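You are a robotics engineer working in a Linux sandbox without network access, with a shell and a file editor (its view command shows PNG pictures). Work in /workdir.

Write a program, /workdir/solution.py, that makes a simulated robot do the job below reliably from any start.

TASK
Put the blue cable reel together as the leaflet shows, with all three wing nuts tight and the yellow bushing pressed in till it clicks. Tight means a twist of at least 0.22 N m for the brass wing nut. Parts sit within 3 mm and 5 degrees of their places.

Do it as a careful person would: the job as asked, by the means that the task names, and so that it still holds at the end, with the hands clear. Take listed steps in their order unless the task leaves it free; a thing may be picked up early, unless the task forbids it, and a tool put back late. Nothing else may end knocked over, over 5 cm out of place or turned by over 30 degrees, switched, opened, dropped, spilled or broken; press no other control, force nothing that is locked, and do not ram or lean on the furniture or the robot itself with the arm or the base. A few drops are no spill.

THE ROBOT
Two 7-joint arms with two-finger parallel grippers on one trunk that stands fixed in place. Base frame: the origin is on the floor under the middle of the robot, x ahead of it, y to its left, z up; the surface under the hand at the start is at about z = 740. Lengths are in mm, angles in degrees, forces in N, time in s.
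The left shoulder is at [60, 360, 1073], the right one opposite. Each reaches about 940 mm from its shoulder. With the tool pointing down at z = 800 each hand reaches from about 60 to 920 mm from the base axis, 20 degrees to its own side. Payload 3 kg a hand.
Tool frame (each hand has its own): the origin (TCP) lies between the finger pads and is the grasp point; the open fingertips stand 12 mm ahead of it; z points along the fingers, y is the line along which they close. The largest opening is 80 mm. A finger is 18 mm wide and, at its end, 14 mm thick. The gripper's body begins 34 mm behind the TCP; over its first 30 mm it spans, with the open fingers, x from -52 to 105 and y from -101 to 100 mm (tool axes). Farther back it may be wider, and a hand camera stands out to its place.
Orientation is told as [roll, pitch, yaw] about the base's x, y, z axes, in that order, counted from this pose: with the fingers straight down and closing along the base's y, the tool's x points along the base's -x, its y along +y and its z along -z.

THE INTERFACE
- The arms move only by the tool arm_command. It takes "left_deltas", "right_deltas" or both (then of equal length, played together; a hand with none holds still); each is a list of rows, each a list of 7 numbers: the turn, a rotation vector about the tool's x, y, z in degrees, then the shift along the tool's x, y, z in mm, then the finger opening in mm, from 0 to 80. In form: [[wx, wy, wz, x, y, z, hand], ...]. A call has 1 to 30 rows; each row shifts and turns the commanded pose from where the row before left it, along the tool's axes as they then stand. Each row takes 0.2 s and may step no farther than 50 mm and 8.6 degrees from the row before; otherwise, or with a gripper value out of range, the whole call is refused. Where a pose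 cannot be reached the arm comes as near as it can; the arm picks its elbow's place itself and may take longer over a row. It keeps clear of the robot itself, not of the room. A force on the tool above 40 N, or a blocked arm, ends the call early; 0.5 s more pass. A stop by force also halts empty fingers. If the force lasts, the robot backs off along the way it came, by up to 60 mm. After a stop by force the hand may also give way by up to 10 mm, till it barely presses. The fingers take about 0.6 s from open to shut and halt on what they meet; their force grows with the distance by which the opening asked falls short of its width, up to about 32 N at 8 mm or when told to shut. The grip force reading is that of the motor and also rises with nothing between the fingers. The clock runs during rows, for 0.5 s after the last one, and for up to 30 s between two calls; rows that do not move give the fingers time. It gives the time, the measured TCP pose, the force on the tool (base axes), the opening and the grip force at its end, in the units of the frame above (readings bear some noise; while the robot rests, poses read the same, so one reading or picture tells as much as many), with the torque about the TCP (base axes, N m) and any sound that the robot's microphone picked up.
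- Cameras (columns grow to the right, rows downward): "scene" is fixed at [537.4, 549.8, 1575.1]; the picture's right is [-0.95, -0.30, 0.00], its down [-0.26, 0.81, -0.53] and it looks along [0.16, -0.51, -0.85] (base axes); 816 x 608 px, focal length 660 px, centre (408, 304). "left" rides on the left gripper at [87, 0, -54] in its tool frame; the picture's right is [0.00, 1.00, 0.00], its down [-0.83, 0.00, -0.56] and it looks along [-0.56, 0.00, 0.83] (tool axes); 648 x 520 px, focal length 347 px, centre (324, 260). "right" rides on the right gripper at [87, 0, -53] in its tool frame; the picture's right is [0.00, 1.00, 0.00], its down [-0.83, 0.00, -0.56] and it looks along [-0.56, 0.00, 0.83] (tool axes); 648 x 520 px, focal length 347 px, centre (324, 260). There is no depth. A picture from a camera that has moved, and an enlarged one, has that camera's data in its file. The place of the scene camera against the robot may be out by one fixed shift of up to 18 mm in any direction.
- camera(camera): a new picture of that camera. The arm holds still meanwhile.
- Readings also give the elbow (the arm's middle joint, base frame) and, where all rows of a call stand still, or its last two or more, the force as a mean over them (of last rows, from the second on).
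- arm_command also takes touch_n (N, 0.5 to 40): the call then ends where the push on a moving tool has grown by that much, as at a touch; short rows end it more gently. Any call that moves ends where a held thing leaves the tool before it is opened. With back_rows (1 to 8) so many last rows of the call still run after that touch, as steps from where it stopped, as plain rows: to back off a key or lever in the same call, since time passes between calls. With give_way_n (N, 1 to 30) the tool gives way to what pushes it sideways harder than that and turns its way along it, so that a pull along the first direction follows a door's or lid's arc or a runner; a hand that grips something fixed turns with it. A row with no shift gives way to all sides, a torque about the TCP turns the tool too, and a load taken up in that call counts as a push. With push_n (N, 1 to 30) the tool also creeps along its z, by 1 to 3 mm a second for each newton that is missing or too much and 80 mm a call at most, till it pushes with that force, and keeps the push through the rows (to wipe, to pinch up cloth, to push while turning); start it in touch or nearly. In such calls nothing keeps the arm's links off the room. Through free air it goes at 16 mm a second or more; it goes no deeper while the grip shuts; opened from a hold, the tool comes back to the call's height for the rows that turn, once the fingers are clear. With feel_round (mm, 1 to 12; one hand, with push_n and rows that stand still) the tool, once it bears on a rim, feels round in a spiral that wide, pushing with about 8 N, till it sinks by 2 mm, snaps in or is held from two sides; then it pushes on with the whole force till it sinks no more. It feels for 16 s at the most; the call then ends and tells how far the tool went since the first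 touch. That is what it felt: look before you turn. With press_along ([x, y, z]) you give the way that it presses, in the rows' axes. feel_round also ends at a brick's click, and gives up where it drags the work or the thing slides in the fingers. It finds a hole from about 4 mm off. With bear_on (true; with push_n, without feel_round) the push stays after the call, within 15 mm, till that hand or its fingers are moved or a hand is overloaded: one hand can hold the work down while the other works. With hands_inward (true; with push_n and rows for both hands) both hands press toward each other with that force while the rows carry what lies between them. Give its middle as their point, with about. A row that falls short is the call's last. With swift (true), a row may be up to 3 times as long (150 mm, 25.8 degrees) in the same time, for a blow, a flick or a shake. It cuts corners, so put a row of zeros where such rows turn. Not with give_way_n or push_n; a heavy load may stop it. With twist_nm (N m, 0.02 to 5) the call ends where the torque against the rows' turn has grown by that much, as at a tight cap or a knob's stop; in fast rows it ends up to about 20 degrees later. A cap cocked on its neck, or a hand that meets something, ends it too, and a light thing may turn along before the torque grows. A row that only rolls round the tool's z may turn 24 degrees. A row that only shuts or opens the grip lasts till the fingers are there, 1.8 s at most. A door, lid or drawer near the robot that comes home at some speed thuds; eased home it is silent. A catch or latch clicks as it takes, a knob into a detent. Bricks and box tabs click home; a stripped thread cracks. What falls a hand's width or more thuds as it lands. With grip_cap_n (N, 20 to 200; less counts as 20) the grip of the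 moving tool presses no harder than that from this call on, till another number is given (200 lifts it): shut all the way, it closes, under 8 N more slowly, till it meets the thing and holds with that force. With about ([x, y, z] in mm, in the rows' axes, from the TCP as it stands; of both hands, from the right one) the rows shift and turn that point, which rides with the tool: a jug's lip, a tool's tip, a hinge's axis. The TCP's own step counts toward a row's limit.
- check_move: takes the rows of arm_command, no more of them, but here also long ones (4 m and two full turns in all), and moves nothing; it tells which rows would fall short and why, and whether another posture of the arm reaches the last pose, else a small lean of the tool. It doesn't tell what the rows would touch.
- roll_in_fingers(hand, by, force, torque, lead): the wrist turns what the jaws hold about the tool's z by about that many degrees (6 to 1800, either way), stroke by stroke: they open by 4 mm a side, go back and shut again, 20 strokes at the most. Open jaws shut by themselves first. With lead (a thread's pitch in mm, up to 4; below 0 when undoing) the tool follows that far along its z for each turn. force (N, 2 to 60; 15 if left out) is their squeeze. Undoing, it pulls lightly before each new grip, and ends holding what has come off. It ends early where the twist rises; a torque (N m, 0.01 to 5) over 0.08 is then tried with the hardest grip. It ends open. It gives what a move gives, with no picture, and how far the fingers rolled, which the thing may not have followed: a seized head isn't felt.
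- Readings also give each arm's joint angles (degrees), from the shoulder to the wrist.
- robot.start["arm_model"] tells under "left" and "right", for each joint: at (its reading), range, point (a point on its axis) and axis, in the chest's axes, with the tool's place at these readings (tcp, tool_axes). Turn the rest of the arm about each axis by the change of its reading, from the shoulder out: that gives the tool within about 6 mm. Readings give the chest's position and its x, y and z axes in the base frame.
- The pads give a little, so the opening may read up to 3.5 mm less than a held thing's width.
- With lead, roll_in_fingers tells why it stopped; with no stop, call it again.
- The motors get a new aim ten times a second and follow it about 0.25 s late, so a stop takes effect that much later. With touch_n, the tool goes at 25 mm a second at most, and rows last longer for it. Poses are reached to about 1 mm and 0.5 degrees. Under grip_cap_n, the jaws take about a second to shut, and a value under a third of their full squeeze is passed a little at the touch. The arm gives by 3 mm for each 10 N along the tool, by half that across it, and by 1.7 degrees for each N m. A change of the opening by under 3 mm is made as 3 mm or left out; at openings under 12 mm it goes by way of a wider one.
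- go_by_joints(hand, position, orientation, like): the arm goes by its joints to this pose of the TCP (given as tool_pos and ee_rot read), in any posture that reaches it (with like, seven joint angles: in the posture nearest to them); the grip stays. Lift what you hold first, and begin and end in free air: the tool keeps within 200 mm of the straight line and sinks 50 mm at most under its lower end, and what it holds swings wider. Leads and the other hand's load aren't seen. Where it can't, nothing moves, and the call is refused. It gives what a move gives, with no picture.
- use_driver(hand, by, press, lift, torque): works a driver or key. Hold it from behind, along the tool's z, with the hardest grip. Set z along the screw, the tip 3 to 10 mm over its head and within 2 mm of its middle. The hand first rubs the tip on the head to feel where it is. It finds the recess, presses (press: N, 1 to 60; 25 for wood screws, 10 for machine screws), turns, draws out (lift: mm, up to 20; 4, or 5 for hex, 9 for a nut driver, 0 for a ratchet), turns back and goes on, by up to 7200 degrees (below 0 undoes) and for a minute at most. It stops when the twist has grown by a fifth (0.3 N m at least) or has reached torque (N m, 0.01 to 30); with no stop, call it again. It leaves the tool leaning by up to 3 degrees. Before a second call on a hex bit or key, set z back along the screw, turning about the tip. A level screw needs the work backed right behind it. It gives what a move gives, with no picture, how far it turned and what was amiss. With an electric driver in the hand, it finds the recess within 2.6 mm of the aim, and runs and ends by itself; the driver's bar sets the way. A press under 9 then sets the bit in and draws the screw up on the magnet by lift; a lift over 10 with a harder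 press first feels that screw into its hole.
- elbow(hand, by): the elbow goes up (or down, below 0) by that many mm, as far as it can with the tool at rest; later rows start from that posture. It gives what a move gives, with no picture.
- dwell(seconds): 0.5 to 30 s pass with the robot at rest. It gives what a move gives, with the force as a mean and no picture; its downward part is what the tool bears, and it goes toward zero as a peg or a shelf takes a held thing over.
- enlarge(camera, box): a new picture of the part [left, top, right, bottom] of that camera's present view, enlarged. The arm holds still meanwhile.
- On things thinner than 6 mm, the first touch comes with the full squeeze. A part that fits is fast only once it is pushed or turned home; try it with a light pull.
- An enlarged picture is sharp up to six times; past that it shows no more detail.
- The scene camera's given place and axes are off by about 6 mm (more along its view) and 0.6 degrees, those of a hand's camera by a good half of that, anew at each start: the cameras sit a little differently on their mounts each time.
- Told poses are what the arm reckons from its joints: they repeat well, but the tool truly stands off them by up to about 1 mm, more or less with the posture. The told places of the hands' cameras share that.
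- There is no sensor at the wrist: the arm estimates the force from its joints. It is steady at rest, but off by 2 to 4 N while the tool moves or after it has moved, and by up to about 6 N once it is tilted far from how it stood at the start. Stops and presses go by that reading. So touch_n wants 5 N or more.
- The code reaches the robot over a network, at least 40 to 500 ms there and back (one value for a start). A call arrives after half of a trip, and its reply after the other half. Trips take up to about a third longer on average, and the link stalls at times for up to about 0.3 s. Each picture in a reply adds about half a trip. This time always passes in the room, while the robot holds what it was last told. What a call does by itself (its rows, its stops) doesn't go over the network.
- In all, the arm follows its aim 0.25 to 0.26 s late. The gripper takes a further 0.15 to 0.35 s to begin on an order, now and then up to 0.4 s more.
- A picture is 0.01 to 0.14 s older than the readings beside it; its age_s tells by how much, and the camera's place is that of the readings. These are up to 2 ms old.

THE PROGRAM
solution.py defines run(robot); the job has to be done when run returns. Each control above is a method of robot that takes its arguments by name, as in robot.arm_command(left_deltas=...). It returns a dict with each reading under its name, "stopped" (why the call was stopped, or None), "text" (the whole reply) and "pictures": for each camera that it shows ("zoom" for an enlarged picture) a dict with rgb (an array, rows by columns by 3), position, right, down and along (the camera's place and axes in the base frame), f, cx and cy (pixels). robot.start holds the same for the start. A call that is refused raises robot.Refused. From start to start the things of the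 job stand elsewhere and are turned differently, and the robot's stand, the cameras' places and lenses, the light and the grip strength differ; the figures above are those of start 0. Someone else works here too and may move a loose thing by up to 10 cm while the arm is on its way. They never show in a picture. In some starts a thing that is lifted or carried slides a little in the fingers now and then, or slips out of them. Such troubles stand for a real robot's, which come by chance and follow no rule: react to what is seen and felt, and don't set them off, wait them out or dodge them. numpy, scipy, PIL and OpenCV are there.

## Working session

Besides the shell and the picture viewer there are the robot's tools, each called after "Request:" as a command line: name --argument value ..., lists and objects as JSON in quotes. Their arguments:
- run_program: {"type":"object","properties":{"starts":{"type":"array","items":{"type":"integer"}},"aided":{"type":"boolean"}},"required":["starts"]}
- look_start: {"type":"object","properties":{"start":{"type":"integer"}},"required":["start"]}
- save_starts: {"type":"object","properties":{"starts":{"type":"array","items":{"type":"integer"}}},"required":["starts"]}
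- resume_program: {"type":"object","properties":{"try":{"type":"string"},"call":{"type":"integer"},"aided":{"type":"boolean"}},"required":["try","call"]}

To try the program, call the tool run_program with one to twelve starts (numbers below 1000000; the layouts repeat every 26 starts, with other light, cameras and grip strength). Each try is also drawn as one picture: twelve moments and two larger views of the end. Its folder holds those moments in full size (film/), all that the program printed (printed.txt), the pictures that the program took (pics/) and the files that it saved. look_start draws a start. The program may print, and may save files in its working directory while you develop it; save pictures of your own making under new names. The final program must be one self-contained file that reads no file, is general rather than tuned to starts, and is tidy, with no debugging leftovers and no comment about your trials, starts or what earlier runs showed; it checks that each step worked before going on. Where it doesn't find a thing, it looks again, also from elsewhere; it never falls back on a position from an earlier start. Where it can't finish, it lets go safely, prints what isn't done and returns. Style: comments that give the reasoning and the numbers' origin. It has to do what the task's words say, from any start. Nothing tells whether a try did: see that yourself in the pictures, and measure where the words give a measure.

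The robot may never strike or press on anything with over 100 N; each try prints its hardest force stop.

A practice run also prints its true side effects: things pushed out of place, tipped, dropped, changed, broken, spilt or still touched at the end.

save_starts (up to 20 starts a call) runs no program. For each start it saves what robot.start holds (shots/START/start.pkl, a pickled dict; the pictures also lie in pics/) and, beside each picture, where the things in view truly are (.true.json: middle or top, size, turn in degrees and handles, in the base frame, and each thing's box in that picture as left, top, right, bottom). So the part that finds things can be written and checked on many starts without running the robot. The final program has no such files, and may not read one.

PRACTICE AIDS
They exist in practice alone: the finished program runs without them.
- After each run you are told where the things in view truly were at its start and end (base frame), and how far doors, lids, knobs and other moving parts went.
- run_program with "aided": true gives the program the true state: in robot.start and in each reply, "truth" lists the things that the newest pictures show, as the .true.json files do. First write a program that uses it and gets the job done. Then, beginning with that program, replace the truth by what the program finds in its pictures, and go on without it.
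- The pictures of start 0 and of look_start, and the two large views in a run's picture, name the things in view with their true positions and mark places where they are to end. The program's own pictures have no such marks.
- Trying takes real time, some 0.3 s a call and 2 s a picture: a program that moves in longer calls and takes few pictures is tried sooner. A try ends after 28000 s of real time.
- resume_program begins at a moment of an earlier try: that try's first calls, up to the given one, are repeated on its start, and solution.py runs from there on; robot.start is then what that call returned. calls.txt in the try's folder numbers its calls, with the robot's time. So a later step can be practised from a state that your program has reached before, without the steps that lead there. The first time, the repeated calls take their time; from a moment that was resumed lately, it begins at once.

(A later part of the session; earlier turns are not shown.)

```bash
cd /workdir && cat src/a_geometry.py src/b_parts.py
```

```text
"""Puts the blue cable reel together in the leaflet's order: axle tube, three staves, the other
three staves, upper flange, three wing nuts, bushing.

Parts are found with the hand cameras, by fitting models of their edges to the pictures. Each one
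is looked at just before it is gripped and again in the fingers, is set down by touch, and is
checked in its place. Lengths are in mm, angles in degrees, forces in N and torques in N m. Poses
are 4 x 4 matrices in the base frame.
"""
import collections
import functools
import itertools
import re

import cv2
import numpy as np
from numpy.linalg import inv, norm
from scipy.ndimage import binary_erosion, gaussian_filter1d, maximum_filter
from scipy.spatial.transform import Rotation

TABLE = 740.0                               # height of the work surface, as the task gives it
DOWN = np.diag([-1.0, 1.0, -1.0, 1.0])      # the tool at orientation [0, 0, 0]
FINGERTIP = 13.3                            # ahead of the TCP, measured by touching the table


class Stuck(Exception):
    """A step could not be done, retries included."""


class Astray(Exception):
    """A thing is not where it was taken to be, on the table or in the fingers."""

    def __init__(self, thing):
        super().__init__(thing.part.name)
        self.thing = thing


# ---------------------------------------------------------------- poses

def nudge(x=0.0, y=0.0, z=0.0, rx=0.0, ry=0.0, rz=0.0):
    """The pose made of a shift and a rotation vector."""
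    pose = np.eye(4)
    pose[:3, :3] = cv2.Rodrigues(np.radians([rx, ry, rz], dtype=float))[0]
    pose[:3, 3] = x, y, z
    return pose


def upright(place, z, yaw=0.0):
    return nudge(place[0], place[1], z, rz=yaw)


def at_height(pose, z):
    return nudge(z=z - pose[2, 3]) @ pose


def apply(pose, points):
    return points @ pose[:3, :3].T + pose[:3, 3]


def unit(angle):
    """Level unit vectors at these headings."""
    angle = np.radians(angle)
    return np.stack([np.cos(angle), np.sin(angle), 0 * angle], -1)


def heading(vector):
    return np.degrees(np.arctan2(vector[1], vector[0]))


def wrap(angle, period=360.0):
    return (angle + period / 2) % period - period / 2


def turn_of(pose):
    return Rotation.from_matrix(pose[:3, :3]).as_rotvec(degrees=True)


def tilt(pose):
    """Angle between a pose's z and the vertical, whichever way it points."""
    return np.degrees(np.arccos(min(abs(pose[2, 2]), 1.0)))


def apart(a, b):
    """Level distance between two poses."""
    return norm(a[:2, 3] - b[:2, 3])


def distinct(poses, distance):
    """The poses, less those that lie within the distance of an earlier one."""
    kept = []
    for pose in poses:
        if all(apart(pose, other) > distance for other in kept):
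            kept.append(pose)
    return kept


def grid(span, step, axes=np.eye(3)[:2]):
    """Shifts on a square grid along two axes."""
    ticks = np.arange(-(span // step), span // step + 1) * step
    return np.array(list(itertools.product(ticks, ticks))) @ axes


# ---------------------------------------------------------------- the parts' shapes
# Sizes were measured in close pictures of the parts. Each part's frame has its origin in the
# middle of its foot and z up. An edge is an array with one row for each sample: point, tangent,
# outward direction, and the mix of red, green, blue and warmth that is higher inside than outside.

BLUE = np.array([-1.0, 0.0, 1.0, 0.0])
YELLOW = np.array([0.0, 0.0, 0.0, 1.0])     # brass and the bushing are warmer than wood, also in shade
PALE = np.array([0.0, 0.0, 1.0, 0.0])       # bare steel has more blue than wood or the flanges
LIGHT = np.array([0.5, 0.5, 0.5, 0.0])
ANY = np.zeros(4)                           # for edges whose contrast depends on the background
UP = np.array([0.0, 0.0, 1.0])


def edge(points, tangents, outward, tint):
    columns = np.broadcast_arrays(np.reshape(points, (-1, 3)), tangents, outward)
    return np.hstack([*columns, np.tile(tint, (len(columns[0]), 1))])


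def arc(radius, z, angles, tint, centre=0.0):
    return edge(centre + radius * unit(angles) + z * UP, unit(angles + 90), unit(angles), tint)


def line(start, end, count, outward, tint):
    start, end = np.asarray(start, float), np.asarray(end, float)
    points = start + np.outer((np.arange(count) + 0.5) / count, end - start)
    return edge(points, (end - start) / norm(end - start), outward, tint)


def around(count):
    return np.arange(count) * 360.0 / count


def facing(eye, radius, count, centre=0.0):
    """Headings round an upright cylinder: those that face the eye, and the others."""
    angles = around(count)
    near = unit(angles) @ (eye - centre) > radius
    return angles[near], angles[~near]


def flanks(eye, radius, low, high, count, tint, centre=0.0):
    """The two outlines of an upright cylinder as the eye sees it."""
    offset = (eye - centre)[:2]
    spread = np.degrees(np.arccos(radius / max(norm(offset), radius)))
    sides = unit(heading(offset) + np.array([-spread, spread]))
    return np.vstack([line(centre + radius * side + low * UP, centre + radius * side + high * UP,
                           count, side, tint) for side in sides])


def in_ring(points, inner, outer, low, high, centre=(0.0, 0.0)):
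    radius = np.hypot(points[..., 0] - centre[0], points[..., 1] - centre[1])
    return (radius >= inner) & (radius < outer) & (points[..., 2] > low) & (points[..., 2] < high)


class Rod:
    """A tie rod of the lower flange. Its last 15 mm are bright thread with a tapered tip."""
    name, radius, height, symmetry = "tie rod", 3.0, 122.0, 0

    @staticmethod
    def edges(eye, centre=np.zeros(3)):
        towards = heading(eye - centre)
        return np.vstack([flanks(eye, 3, 112, 119, 6, PALE, centre),
                          arc(2, 122, towards + np.linspace(130, 230, 6), PALE, centre)])

    @staticmethod
    def solid(points):
        return in_ring(points, 0, 3, 0, 120)


class LowerFlange:
    """Its x points at one of the three rods; the six staves' slots lie 30 degrees off the rods."""
    name, radius, height, symmetry = "lower flange", 120.0, 122.0, 120
    crown = np.vstack([arc(120, 10, around(180), BLUE), arc(75.7, 10, around(60), -PALE)])
    rods = 54 * unit(around(3))

    @classmethod
    def edges(cls, eye):
        # The groove is dark. Its outer wall's chamfer is lit only where it faces the eye.
        angles = around(60) + 3
        steepness = (unit(angles) @ eye - 76) / eye[2]
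        return np.vstack([
            arc(120, 8.2, facing(eye, 120, 72)[1], BLUE),
            arc(75.7, 14, angles[steepness < -0.25], -PALE),
            arc(77.3, 16.7, angles[steepness > 0], -PALE),
            arc(65.7, 16.7, heading(eye) + np.linspace(75, 285, 30), PALE),
            arc(7.6, 30, around(12), -BLUE),                                # the spigot's dark end
            *[Rod.edges(eye, rod) for rod in cls.rods],
            *[arc(3, 107.3, heading(eye - rod) + np.linspace(-30, 30, 3), PALE, rod) for rod in cls.rods]])

    @classmethod
    def solid(cls, points):
        rods = np.any([Rod.solid(points - rod) for rod in cls.rods], 0)
        walls = in_ring(points, 61, 65, 0, 16) | in_ring(points, 78, 82, 0, 16)
        return rods | walls | in_ring(points, 0, 120, 0, 8) | in_ring(points, 0, 12, 0, 28)


class UpperFlange:
    """Its x points at one of the three holes."""
    name, radius, height, symmetry = "upper flange", 120.0, 31.0, 120
    crown = arc(120, 15, around(180), BLUE)

    @staticmethod
    def edges(eye):
        return np.vstack([
            arc(120, 16.5, facing(eye, 120, 90)[1], BLUE),
            arc(17, 31, around(30), -PALE),                                 # the collar's bore
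            arc(22.6, 31, heading(eye) + np.linspace(-55, 55, 12), PALE),
            *[arc(4, 15, around(12), -PALE, rod) for rod in LowerFlange.rods]])

    @staticmethod
    def solid(points):
        return in_ring(points, 17, 120, 8, 15) | in_ring(points, 17, 22.6, 0, 31) | in_ring(points, 64, 80, 0, 9)


class ClosedReel(UpperFlange):
    """The upper flange in its place, where the rods' bright tips fill its holes."""

    @staticmethod
    def edges(eye):
        return np.vstack([UpperFlange.edges(eye)[:-36],
                          *[Rod.edges(eye, rod - 96 * UP) for rod in LowerFlange.rods]])


class Tube:
    name, radius, height, symmetry = "axle tube", 16.0, 91.0, 0
    crown = np.vstack([arc(16, 91, around(30), PALE), arc(13, 91, around(30), -PALE)])

    @classmethod
    def edges(cls, eye):
        return np.vstack([cls.crown, flanks(eye, 16, 10, 85, 12, ANY),
                          arc(16, 0, heading(eye) + np.linspace(-60, 60, 12), ANY)])

    @staticmethod
    def solid(points):
        return in_ring(points, 13, 16, 0, 91)


class Stave:
    """A sector of the barrel. Its origin is in the middle of the wall and its x points outward."""
    name, radius, height, symmetry = "stave", 36.0, 95.0, 360
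    axis = np.array([-71.5, 0.0, 0.0])
    inner, outer, half = 68.0, 75.0, 28.25
    crown = np.vstack([arc(outer, 95, np.linspace(-27, 27, 20), LIGHT, axis),
                       arc(inner, 95, np.linspace(-27, 27, 20), -LIGHT, axis)])

    @classmethod
    def edges(cls, eye):
        angles = np.linspace(-26, 26, 18)
        found = [arc(radius, z, angles[::step], ANY, cls.axis)
                 for radius in (cls.inner, cls.outer) for z, step in ((95, 1), (0, 2))]
        for sign in (-1, 1):
            along = unit(sign * (cls.half + 90))
            a, b = (cls.axis + radius * unit(sign * cls.half) for radius in (cls.inner, cls.outer))
            found += [line(a + z * UP, b + z * UP, 5, along, ANY) for z in (0, 95)]
            found += [line(corner + 5 * UP, corner + 95 * UP, 12, along, ANY) for corner in (a, b)]
        back = flanks(eye, cls.outer, 5, 95, 12, ANY, cls.axis)
        return np.vstack([*found, back[back[:, 6] > np.cos(np.radians(cls.half))]])

    @classmethod
    def solid(cls, points):
        points = points - cls.axis
        return (in_ring(points, cls.inner, cls.outer, 0, 95)
                & (abs(points[..., 1]) < points[..., 0] * np.tan(np.radians(cls.half))))


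class Nut:
    """Its x runs along the wings."""
    name, radius, height, symmetry = "wing nut", 17.0, 19.0, 180
    crown = np.vstack([arc(7.5, 8, around(20), YELLOW), arc(3.35, 8, around(12), -LIGHT)])
    wing = np.array([(7.5, 2.0), (11.8, 2.5), (16.9, 10.7), (17.1, 15.5), (16.1, 18.6), (10.0, 18.4),
                     (5.7, 8.0)])           # outline of a wing: distance from the axis, height

    @classmethod
    def edges(cls, eye):
        near, far = facing(eye, 7.5, 24)
        found = [arc(3.35, 8.1, around(14), -LIGHT), arc(7.5, 0, near, YELLOW), arc(7.5, 8.1, far, YELLOW),
                 flanks(eye, 7.5, 1, 7, 3, YELLOW)]
        for end, side in itertools.product((-1, 1), repeat=2):
            corners = np.array([(end * x, side * 1.7, z) for x, z in cls.wing[1:]])
            for a, b in zip(corners, corners[1:]):
                outward = end * np.cross([0, 1, 0], b - a) / norm(b - a)
                # An edge is part of the outline where just one of its two faces is seen.
                rim_seen, face_seen = outward @ (eye - a) > 0, side * (eye - a)[1] > 0
                if rim_seen != face_seen:
                    found.append(line(a, b, int(norm(b - a) / 2) + 1,
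                                      [0, side, 0] if rim_seen else outward, YELLOW))
        return np.vstack(found)

    @staticmethod
    def solid(points):
        x, y, z = np.moveaxis(abs(points), -1, 0)
        wings = (y < 1.7) & (x < 17) & (x > 2.5 + 0.41 * z) & (z > 1.6 * x - 16.4) & (z < 18.5)
        return wings & (points[..., 2] > 2) | in_ring(points, 3.35, 7.5, 0, 8.1)


class Bushing:
    name, radius, height, symmetry = "bushing", 21.0, 22.0, 0
    crown = np.vstack([arc(20.5, 21, around(40), YELLOW), arc(9, 21, around(20), -LIGHT)])

    @staticmethod
    def edges(eye):
        return np.vstack([arc(9, 22, around(24), -LIGHT), arc(20, 22, facing(eye, 20, 40)[1], YELLOW),
                          arc(15.6, 0, heading(eye) + np.linspace(-45, 45, 10), YELLOW),
                          flanks(eye, 21, 13, 20, 4, YELLOW)])

    @staticmethod
    def solid(points):
        return in_ring(points, 9, 15.6, 0, 22) | in_ring(points, 9, 21, 11.7, 21)


class Comb:
    """The stand that the staves come in; only ever an obstacle. Its x is the staves' x."""
    name, radius, height = "comb", 138.0, 24.0
    steps = (63, 0), (-63, 0), (0, 104), (0, -104)      # from a stave to its neighbours

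    @staticmethod
    def solid(points):
        x, y, z = points[..., 0], abs(points[..., 1]), points[..., 2]
        # Each stave stands between a short post and a long bar.
        posts = (abs(wrap(x + 8.5, 63)) < 4) & (abs(y - 52) < 8) | (abs(wrap(x - 10.5, 63)) < 4) & (abs(y - 52) < 25)
        return (abs(x) < 96) & (y < 101) & (z > 0) & (z < np.where(posts, 24, 8))


def end_for_end(part):
    """The turn after which a stave or the tube is the same as before."""
    return nudge(z=part.height, rx=180)


@functools.lru_cache(None)
def cloud(part):
    """Points that fill a part, close enough together to catch a rod; shuffled, so that any slice is a fair sample."""
    across, up = np.arange(-part.radius, part.radius + 1, 3.0), np.arange(part.height - 0.3, 0, -2.0)
    points = np.stack(np.meshgrid(across, across, up), -1).reshape(-1, 3)
    return np.random.default_rng(0).permutation(points[part.solid(points)])


@functools.lru_cache(None)
def skin(part):
    """Points just under a part's surface, and their spacing."""
    step = max(part.radius, part.height) / 90
    across, up = np.arange(-part.radius - step, part.radius + 2 * step, step), np.arange(-step / 2, part.height + step, step)
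    points = np.stack(np.meshgrid(across, across, up), -1)
    inside = part.solid(points)
    return points[inside & ~binary_erosion(inside)], step


def outline(part, eye, count=60):
    """The edge round a part as the eye sees it, from whichever side."""
    points, step = skin(part)
    towards = eye - UP * part.height / 2
    axes = Rotation.align_vectors(towards, UP)[0].as_matrix()
    seen = (points - eye) @ axes
    cells = np.round(seen[:, :2] / seen[:, 2:] * -norm(towards) / (1.5 * step)).astype(int)
    cells -= cells.min(0) - 2
    owner = np.full(cells.max(0)[::-1] + 3, -1)
    owner[cells[:, 1], cells[:, 0]] = np.arange(len(points))
    border = max(cv2.findContours(np.uint8(owner >= 0), cv2.RETR_EXTERNAL, cv2.CHAIN_APPROX_NONE)[0], key=len)[:, 0]
    picks = np.arange(count) * len(border) // count
    tangents = (np.roll(border, 4, 0) - np.roll(border, -4, 0))[picks] @ axes[:, :2].T
    tangents /= norm(tangents, axis=1, keepdims=True) + 1e-9
    outward = np.cross(tangents, axes[:, 2])
    return edge(points[owner[border[picks, 1], border[picks, 0]]] + step * outward, tangents, outward,
                YELLOW if part in (Nut, Bushing) else ANY)


def under_hand(opening):
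    """Points of the tool's frame on the sides of the hand that face the work."""
    body = [*itertools.product(np.linspace(-32, 32, 7), np.linspace(-101, 101, 18), [-34]),
            *itertools.product(np.linspace(-52, 105, 14), np.linspace(-30, 30, 6), [-34])]
    finger = (0, FINGERTIP), (7, FINGERTIP), (14, FINGERTIP), (22, -10), (30, -18), (38, -26)
    return np.array([*body, *[(x, side * (opening / 2 + y), z) for x in (-9, 0, 9) for side in (-1, 1) for y, z in finger]])


def in_hand(points, opening, margin=0.0):
    """Which points of the tool's frame lie in the fingers, their slanting links or the body.

    Within the bounds that the task gives, the body is seen to be a cross: a slab along y and the
    camera's bracket along x. The wrist behind it is taken to fill the bounds.
    """
    x, z = points[..., 0], points[..., 2]
    y = abs(points[..., 1]) - opening / 2
    fingers = ((abs(x) < 9 + margin) & (z < FINGERTIP + margin) & (y > -margin)
               & (y < 14 + margin + np.maximum(-z - 2, 0)) & (y > -z - 18 - margin))
    body = ((x > -52 - margin) & (x < 105 + margin) & (abs(points[..., 1]) < 101 + margin)
            & ((abs(x) < 32 + margin) | (abs(points[..., 1]) < 30 + margin) | (z < -100)))
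    return np.where(z < -34 + margin, body, fingers)
```

```bash
cd /workdir && cat src/c_vision.py
```

```text
# ---------------------------------------------------------------- seeing

class View:
    """One picture of a hand camera, with the hand's state when it was taken."""

    def __init__(self, picture, arm):
        self.arm, self.tool, self.opening = arm, arm.pose, arm.width
        self.told = nudge(*picture["position"])
        axes = np.transpose([picture["right"], picture["down"], picture["along"]])
        self.told[:3, :3] = Rotation.from_matrix(axes).as_matrix()
        self.focal = picture["f"]
        self.centre = np.array([picture["cx"], picture["cy"]]) - 0.5
        rgb = np.asarray(picture["rgb"], np.float32)
        # Warmth is red against blue whatever the brightness, on about the scale of the other three.
        self.rgb = np.dstack([rgb, 150 * (rgb[..., 0] - rgb[..., 2]) / (rgb[..., 0] + rgb[..., 2] + 16)])
        self.slopes = {}

    @property
    def pose(self):
        return self.told @ self.arm.mount

    def pixels(self, points):
        """Where points of the camera's frame appear."""
        return points[..., :2] / np.maximum(points[..., 2:], 1.0) * self.focal + self.centre

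    def on_plane(self, pixels, z):
        rays = np.append((pixels - self.centre) / self.focal, np.ones((len(pixels), 1)), 1) @ self.pose[:3, :3].T
        return self.pose[:3, 3] + rays * (z - self.pose[2, 3]) / np.minimum(rays[:, 2:], -1e-3)

    def project(self, to_camera, edges):
        """Pixels of edge samples, and the edges' outward normals in the picture."""
        at, ahead, outside = (self.pixels(apply(to_camera, edges[:, :3] + 0.1 * step))
                              for step in (0, edges[:, 3:6], edges[:, 6:9]))
        normals = (ahead - at) @ [[0, 1], [-1, 0]]
        normals *= np.where(np.sum(normals * (outside - at), 1, keepdims=True) < 0, -1, 1)
        return at, normals / (norm(normals, axis=1, keepdims=True) + 1e-9)

    def inside(self, pixels, border):
        return np.all((pixels > border) & (pixels < np.array(self.rgb.shape[1::-1]) - 1 - border), -1)

    def visible_edges(self, part, pose, others=()):
        """The part's edge samples that neither it, the fingers nor the other parts hide."""
        eye = apply(inv(pose), self.pose[:3, 3])
        # Only the stave's own model holds from all sides.
        edges = part.edges(eye) if pose[2, 2] > 0.9 or part is Stave else outline(part, eye)
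        edges = edges[self.inside(self.pixels(apply(inv(self.pose) @ pose, edges[:, :3])), 4)]
        if not len(edges):
            return edges
        sight = eye - edges[:, :3]
        length = norm(sight, axis=1)[:, None]
        # Lines of sight are sampled up to 45 mm short of the lens, where the hand's own body begins.
        steps = np.minimum(np.r_[1.5:12:1.5, 12:length.max():4], length - 45) / length
        rays = edges[:, None, :3] + sight[:, None] * steps[..., None]
        hidden = part.solid(rays)
        in_tool = apply(inv(self.tool) @ pose, rays)
        hidden |= in_hand(in_tool, self.opening, 1.0) & (in_tool[..., 2] > -33)
        for other, other_pose in others:
            hidden |= other.solid(apply(inv(other_pose) @ pose, rays))
        return edges[~hidden.any(1)]

    def sample(self, image, pixels):
        pixels = pixels.astype(np.float32)
        return cv2.remap(image, pixels[..., 0], pixels[..., 1], cv2.INTER_LINEAR, borderMode=cv2.BORDER_REPLICATE)

    def slope(self, blur):
        """Colour gradients along columns and rows, per pixel."""
        if blur not in self.slopes:
            smooth = cv2.GaussianBlur(self.rgb, (0, 0), blur)
            self.slopes[blur] = np.gradient(smooth, axis=(1, 0))
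        return self.slopes[blur]

    def match(self, to_camera, edges, reach):
        """For each sample the best edge within reach (pixels): its place, normal and strength."""
        at, normals = self.project(to_camera, edges)
        steps = np.arange(-reach - 2.5, reach + 2.6, 0.5)
        across = at[:, None] + normals[:, None] * steps[:, None]
        along = (normals @ [[0, 1], [-1, 0]])[:, None]
        profile = np.mean([self.sample(self.rgb, across + k * along) for k in (-2, -1, 0, 1, 2)], 0)
        strength = contrast(2 * gaussian_filter1d(profile, 1.6, axis=1, order=1), edges[:, None, 9:])[:, 4:-4]
        before, middle, after = strength[:, :-2], strength[:, 1:-1], strength[:, 2:]
        peaks = np.where((middle >= before) & (middle > after), np.maximum(middle, 0), 0)
        best = np.arange(len(at)), np.argmax(np.sqrt(peaks) / (1 + (steps[5:-5] / reach) ** 2), 1)
        a, b, c = before[best], middle[best], after[best]
        offset = steps[5:-5][best[1]] + np.clip(0.25 * (a - c) / np.minimum(a - 2 * b + c, -1e-6), -0.5, 0.5)
        return at + normals * offset[:, None], normals, peaks[best]


FAINT = 1.5     # grey levels per pixel: about the steepest slope that grain and wood figure make


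def contrast(slopes, tints):
    """How well outward colour slopes suit the edges' tints."""
    return np.where(tints.any(-1), -np.sum(slopes * tints, -1), norm(slopes[..., :3], axis=-1))


def search(part, view, seeds, shifts, others=()):
    """Of all seed poses moved by all shifts, the one whose edges lie best on the picture's."""
    camera = inv(view.pose)
    best, best_score = seeds[0], -np.inf
    # The blur is matched to the grid's pitch, so that no edge falls between two tries.
    pitch = norm(shifts[1] - shifts[0]) * view.focal / norm((camera @ seeds[0])[:3, 3] + camera[:3, :3] @ UP * part.height / 2)
    blur = float(np.clip(round(pitch) / 2, 1, 5))
    by_column, by_row = view.slope(blur)
    for seed in seeds:
        edges = view.visible_edges(part, seed, others)
        if len(edges) < 8:
            continue
        normals = view.project(camera @ seed, edges)[1]
        pixels = view.pixels(apply(camera @ seed, edges[:, :3]) + (shifts @ camera[:3, :3].T)[:, None])
        slopes = view.sample(by_column, pixels) * normals[:, :1] + view.sample(by_row, pixels) * normals[:, 1:]
        along = (view.sample(by_column, pixels) * normals[:, 1:] - view.sample(by_row, pixels) * normals[:, :1])[..., :3]
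        strength = contrast(slopes, edges[:, 9:]) - np.where(edges[:, 9:].any(1), 0, norm(along, axis=-1))
        scores = np.mean(strength / (abs(strength) + norm(along, axis=-1) + 4 * FAINT / blur), 1)
        if scores.max() > best_score:
            best, best_score = nudge(*shifts[scores.argmax()]) @ seed, scores.max()
    return best


def solve(views, edge_sets, to_camera, sigma):
    """Robust least squares: the parameters that lay the edges on the pictures.

    to_camera(parameters, i) is the part's pose in the camera of view i, and sigma tells how far
    each parameter may be from zero. Also returns the share of samples that met an edge.
    """
    sigma = np.maximum(sigma, 1e-3)
    values = np.zeros(len(sigma))
    used = [i for i, edges in enumerate(edge_sets) if len(edges)]
    if sum(map(len, edge_sets)) < 8:
        return values, 0.0
    for reach in (14, 10, 8, 6, 4, 3, 2, 2) if views[0].arm.doubt > 1 else (6, 4, 3, 2, 2):
        matches = {i: views[i].match(to_camera(values, i), edge_sets[i], reach) for i in used}
        strength = np.concatenate([matches[i][2] for i in used])

        def misses(trial):
            return np.concatenate([np.sum((views[i].pixels(apply(to_camera(trial, i), edge_sets[i][:, :3]))
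                                           - matches[i][0]) * matches[i][1], 1) for i in used])

        start = misses(values)
        jacobian = np.transpose([(misses(values + 0.01 * axis) - start) / 0.01 for axis in np.eye(len(sigma))])
        step = np.zeros(len(sigma))
        for _ in range(8):
            weights = strength / (strength + 2 * FAINT) / (1 + ((start + jacobian @ step) * 3 / reach) ** 2) ** 2
            step = -np.linalg.solve(jacobian.T @ (jacobian * weights[:, None]) + np.diag(sigma ** -2.0),
                                    jacobian.T @ (weights * start) + values / sigma ** 2)
        values = values + step
    return values, np.mean((abs(misses(values)) < 1.2) & (strength > 2 * FAINT))


def fit(part, view, pose, sigma, others=(), frame=None):
    """Refines a pose. sigma: its freedom along and about the axes of frame (the part's own if none)."""
    frame = pose if frame is None else frame
    camera, local = inv(view.pose) @ frame, inv(frame) @ pose
    values, share = solve([view], [view.visible_edges(part, pose, others)],
                          lambda trial, _: camera @ nudge(*trial) @ local, sigma)
    return frame @ nudge(*values) @ local, share


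def calibrate(views, pose):
    """Finds the error of the camera's mount from views of the lower flange from several sides.

    The task gives that error as about 3 mm and 0.3 degrees, and the arm's own as up to 1 mm.
    """
    arm = views[0].arm
    sigma = [5, 5, 10] + [4, 4, 4, 0.4, 0.4, 0.4] + [0.2, 0.2, 0.2] * len(views)
    cameras = [inv(view.told) for view in views]

    def to_camera(values, i):
        return (inv(arm.mount @ nudge(*values[3:9])) @ cameras[i] @ nudge(*values[9 + 3 * i:12 + 3 * i])
                @ pose @ nudge(*values[:2], rz=values[2]))

    edge_sets = [view.visible_edges(LowerFlange, pose) for view in views]
    values, share = solve(views, edge_sets, to_camera, sigma)
    arm.mount, arm.doubt = arm.mount @ nudge(*values[3:9]), 0.3
    return pose @ nudge(*values[:2], rz=values[2]), share


REGION = np.array([(450, -560), (980, 560)])    # the part of the table that the hands can reach


def scan(part, view, floor, count):
    """The likeliest places of an upright part: its crown is slid over a plan view at its height."""
    z = floor + part.crown[0, 2]
    xs, ys = np.meshgrid(*(np.arange(*ends, dtype=float) for ends in REGION.T), indexing="ij")
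    plane = np.stack([xs, ys, np.full_like(xs, z)], -1)
    pixels = view.pixels(apply(inv(view.pose), plane))
    plan = cv2.GaussianBlur(view.sample(view.rgb, pixels), (0, 0), 1.2)
    tints = np.unique(part.crown[:, 9:], axis=0)
    fields = [np.array(np.gradient(plan @ tint), np.float32) for tint in tints]
    fields = [-field / (norm(field, axis=0) + 4 * FAINT) * view.inside(pixels, 3) for field in fields]
    half = int(part.radius) + 2
    best, best_yaw = np.full(xs.shape, -np.inf), np.zeros(xs.shape)
    for yaw in around(45) if part is Stave else [0]:
        scores = []
        for field, tint in zip(fields, tints):
            samples = part.crown[(part.crown[:, 9:] == tint).all(1)]
            cells = np.round(apply(nudge(rz=yaw), samples[:, :3])[:, :2]).astype(int) + half
            kernel = np.zeros((2 * half + 1, 2 * half + 1, 3), np.float32)
            np.add.at(kernel, tuple(cells.T), apply(nudge(rz=yaw), samples[:, 6:9]) / len(samples))
            scores.append(sum(cv2.filter2D(field[k], -1, kernel[..., k], borderType=cv2.BORDER_CONSTANT) for k in (0, 1)))
        # Each of the crown's edges has to be there: one strong edge alone is easily found elsewhere.
        score = np.min(scores, 0)
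        best_yaw[score > best] = yaw
        best = np.maximum(best, score)
    peaks = np.argwhere((best == maximum_filter(best, half)) & (best > 0.08))
    peaks = sorted(map(tuple, peaks), key=lambda cell: -best[cell])[:count]
    return [upright(plane[cell], floor, best_yaw[cell]) for cell in peaks]


def yellow_spots(view, part, floor=TABLE):
    """Places on a floor where the picture has a yellow patch of about the part's size."""
    warmth = cv2.GaussianBlur(view.rgb[..., 3], (0, 0), 1)
    table = view.pixels(apply(inv(view.pose), grid(200, 8) + (750, view.pose[1, 3], TABLE)))
    # Measured against the table's warmth, the staves' shade is up to 25 higher and brass 30 to 80.
    table = view.sample(warmth, table[None, view.inside(table, 0)])
    _, _, stats, middles = cv2.connectedComponentsWithStats(np.uint8(warmth > np.median(table[table > 10]) + 28))
    places = view.on_plane(middles, floor + part.height / 2)
    sizes = np.sqrt(stats[:, cv2.CC_STAT_AREA]) * norm(places - view.pose[:3, 3], axis=1) / view.focal
    return [upright(place, floor) for place, size in zip(places, sizes / part.radius)
            if 0.6 < size < 2.4 and np.all((place[:2] > REGION[0]) & (place[:2] < REGION[1]))]


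def locate(part, view, guess, span, spread=180, others=()):
    """Finds a standing part within span of a guess and spread of its yaw: its pose and fit."""
    spread, step, doubt = min(spread, part.symmetry / 2), 8 if part is Nut else 3, view.arm.doubt
    seeds = [guess @ nudge(rz=yaw) for yaw in np.arange(-(spread // step), spread // step + 1) * step]
    sigma = 5, 5, doubt, doubt / 10, doubt / 10, 10 if part.symmetry else 0
    pose, share = max((fit(part, view, start, sigma, others) for start in
                       (guess, search(part, view, seeds, grid(span, max(span / 12, 0.8)), others))),
                      key=lambda result: result[1])
    return upright(pose[:3, 3], guess[2, 3], heading(pose[:3, 0])), share


# ---------------------------------------------------------------- finding a part that has fallen

@functools.lru_cache(None)
def outlines(part):
    """The part's outline from all round, for eyes 12 degrees apart in elevation and heading."""
    return np.array([[outline(part, UP * part.height / 2 + 300 * (np.cos(rise) * direction + np.sin(rise) * UP), 36)[:, :6]
                      for direction in unit(around(30))] for rise in np.radians(np.arange(-84, 85, 12))], np.float32)


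def grain(view, part, known, blur):
    """Which way the picture's edges run, as the cosine and sine of twice their normal's angle.

    Unlike gradients, these can be blurred without the two sides of a thin line cancelling. Other
    parts of the same kind are blanked out.
    """
    by_column, by_row = (slope[..., 3:] if part in (Nut, Bushing) else slope[..., :3] for slope in view.slope(1.0))
    field = np.dstack([np.sum(by_column ** 2 - by_row ** 2, -1), np.sum(2 * by_column * by_row, -1)])
    field /= np.sum(by_column ** 2 + by_row ** 2, -1, keepdims=True) + (3 * FAINT) ** 2
    for pose in known:
        pixels = view.pixels(apply(inv(view.pose) @ pose, outline(part, apply(inv(pose), view.pose[:3, 3]))[:, :3]))
        cv2.polylines(field, [np.int32(np.clip(pixels, -1e4, 1e4))], True, (0, 0), 7)
    return cv2.GaussianBlur(field, (0, 0), blur) * np.hypot(1, blur / 1.5)


def rate(part, poses, views, fields):
    """For each of many poses, how well the part's outline lies on the edges of the pictures."""
    total = 0
    for view, field in zip(views, fields):
        to_camera = np.float32(inv(view.pose) @ poses)
        eye = -np.einsum("nij,ni->nj", to_camera[:, :3, :3], to_camera[:, :3, 3]) - UP * part.height / 2
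        rise = np.degrees(np.arcsin(eye[:, 2] / norm(eye, axis=1)))
        edges = outlines(part)[np.clip(rise / 12 + 7.5, 0, 14).astype(int), np.round(heading(eye.T) / 12).astype(int)]
        turned = edges.reshape(len(poses), -1, 3) @ to_camera[:, :3, :3].transpose(0, 2, 1)
        points, tangents = turned[:, ::2] + to_camera[:, None, :3, 3], turned[:, 1::2]
        pixels = view.pixels(points)
        u, v = (tangents[..., k] * points[..., 2] - tangents[..., 2] * points[..., k] for k in (0, 1))
        found = view.sample(field, pixels) * view.inside(pixels, 1)[..., None]
        total += np.minimum((found[..., 0] * (v * v - u * u) - found[..., 1] * 2 * u * v) / (u * u + v * v + 1e-6), 0.8).mean(1)
    return total


def hunt(part, views, places, spread, known):
    """The likeliest poses of a part that rests, in any attitude, within spread of one of the places.

    Many poses are drawn at random; the better ones are shaken and kept where that improves them,
    on ever sharper pictures.
    """
    random, middle, count = np.random.default_rng(len(views)), nudge(z=part.height / 2), 30000
    hull = cloud(part)[:300] - middle[:3, 3]

    def turns(vectors):
        poses = np.tile(np.eye(4), (len(vectors), 1, 1))
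        poses[:, :3, :3] = Rotation.from_rotvec(vectors, degrees=True).as_matrix()
        return poses

    def draw():
        # Most stand or lie nearly flat, on their front or back; the others are turned anyhow.
        poses = turns(random.uniform(0, 360, (count, 1)) * UP) @ turns(
            random.choice([0, 90, 90, -90, -90, 180], (count, 1)) * (0, 1, 0) + random.normal(size=(count, 3)) * random.choice([5, 12, 50], (count, 1)))
        poses[:, :3, 3] = places[random.integers(len(places), size=count)] + random.uniform(-spread, spread, (count, 3)) * (1, 1, 0)
        poses[:, 2, 3] -= (poses[:, 2, :3] @ hull.T).min(1)
        return poses @ inv(middle)

    fields = [grain(view, part, known, 6) for view in views]
    batches = [draw() for _ in range(1 + int(len(places) * spread ** 2 / 2500))]
    poses, scores = np.vstack(batches), np.concatenate([rate(part, batch, views, fields) for batch in batches])
    for blur, keep in ((6, 6000), (5, 2500), (3.5, 1200), (2.5, 500), (1.5, 250)):
        poses = poses[np.argsort(-scores)[:keep]]
        fields = [grain(view, part, known, blur) for view in views]
        scores = rate(part, poses, views, fields)
        for _ in range(40 - 5 * int(blur)):
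            size = blur * random.uniform(0.1, 1, (keep, 1))
            shakes = turns(random.normal(size=(keep, 3)) * size * 110 / (part.radius + part.height))
            shakes[:, :3, 3] = random.normal(size=(keep, 3)) * size * 0.7
            trials = poses @ middle @ shakes @ inv(middle)
            trial_scores = rate(part, trials, views, fields)
            poses[trial_scores > scores] = trials[trial_scores > scores]
            scores = np.maximum(scores, trial_scores)
    best = []
    for pose in poses[np.argsort(-scores)]:
        if len(best) < 5 and not any(alike(part, pose, other) for other in best):
            best.append(pose)
    return best


def alike(part, a, b):
    """Whether two poses of a part fill about the same room."""
    step = nudge(z=-part.height / 2) @ inv(a) @ b @ nudge(z=part.height / 2)
    along = abs(step[2, 2]) if part in (Stave, Tube) else step[2, 2]
    across = {Stave: step[0, 0], Nut: abs(step[0, 0])}.get(part, 1)
    return norm(step[:3, 3]) < 8 and min(along, across) > 0.93


def settled(part, pose):
    """The plainest way to tell a fitted pose: top end up, and quite upright if nearly so."""
    if part in (Stave, Tube) and pose[2, 2] < 0:
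        pose = pose @ end_for_end(part)
    if not part.symmetry:
        pose = pose @ nudge(rz=heading(pose[2, :2]))        # y level
    pose = nudge(z=max(TABLE - apply(pose, skin(part)[0])[:, 2].min(), 0)) @ pose
    floors = TABLE + np.array([0, 8, 111])                  # table; comb or lower flange; closed reel
    floor = floors[np.argmin(abs(floors - pose[2, 3]))]
    # A small part's tilt is seen less well, and it cannot rest a little askew on a plain floor.
    if pose[2, 2] > np.cos(np.radians(12 if part.height < 25 else 1.5)) and abs(floor - pose[2, 3]) < 3:
        return upright(apply(pose, UP * part.height / 2), floor, heading(pose[:3, 0]))
    return pose


def fit_all(part, views, pose, others):
    """Refines a pose in all six ways from several pictures. Returns it and the share of edges met."""
    middle = nudge(z=part.height / 2)
    for _ in range(2):
        cameras = [inv(view.pose) @ pose @ middle for view in views]
        values, share = solve(views, [view.visible_edges(part, pose, others) for view in views],
                              lambda trial, i: cameras[i] @ nudge(*trial) @ inv(middle), [3, 3, 3, 5, 5, 5 if part.symmetry else 0])
        pose = pose @ middle @ nudge(*values) @ inv(middle)
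    return pose, share
```

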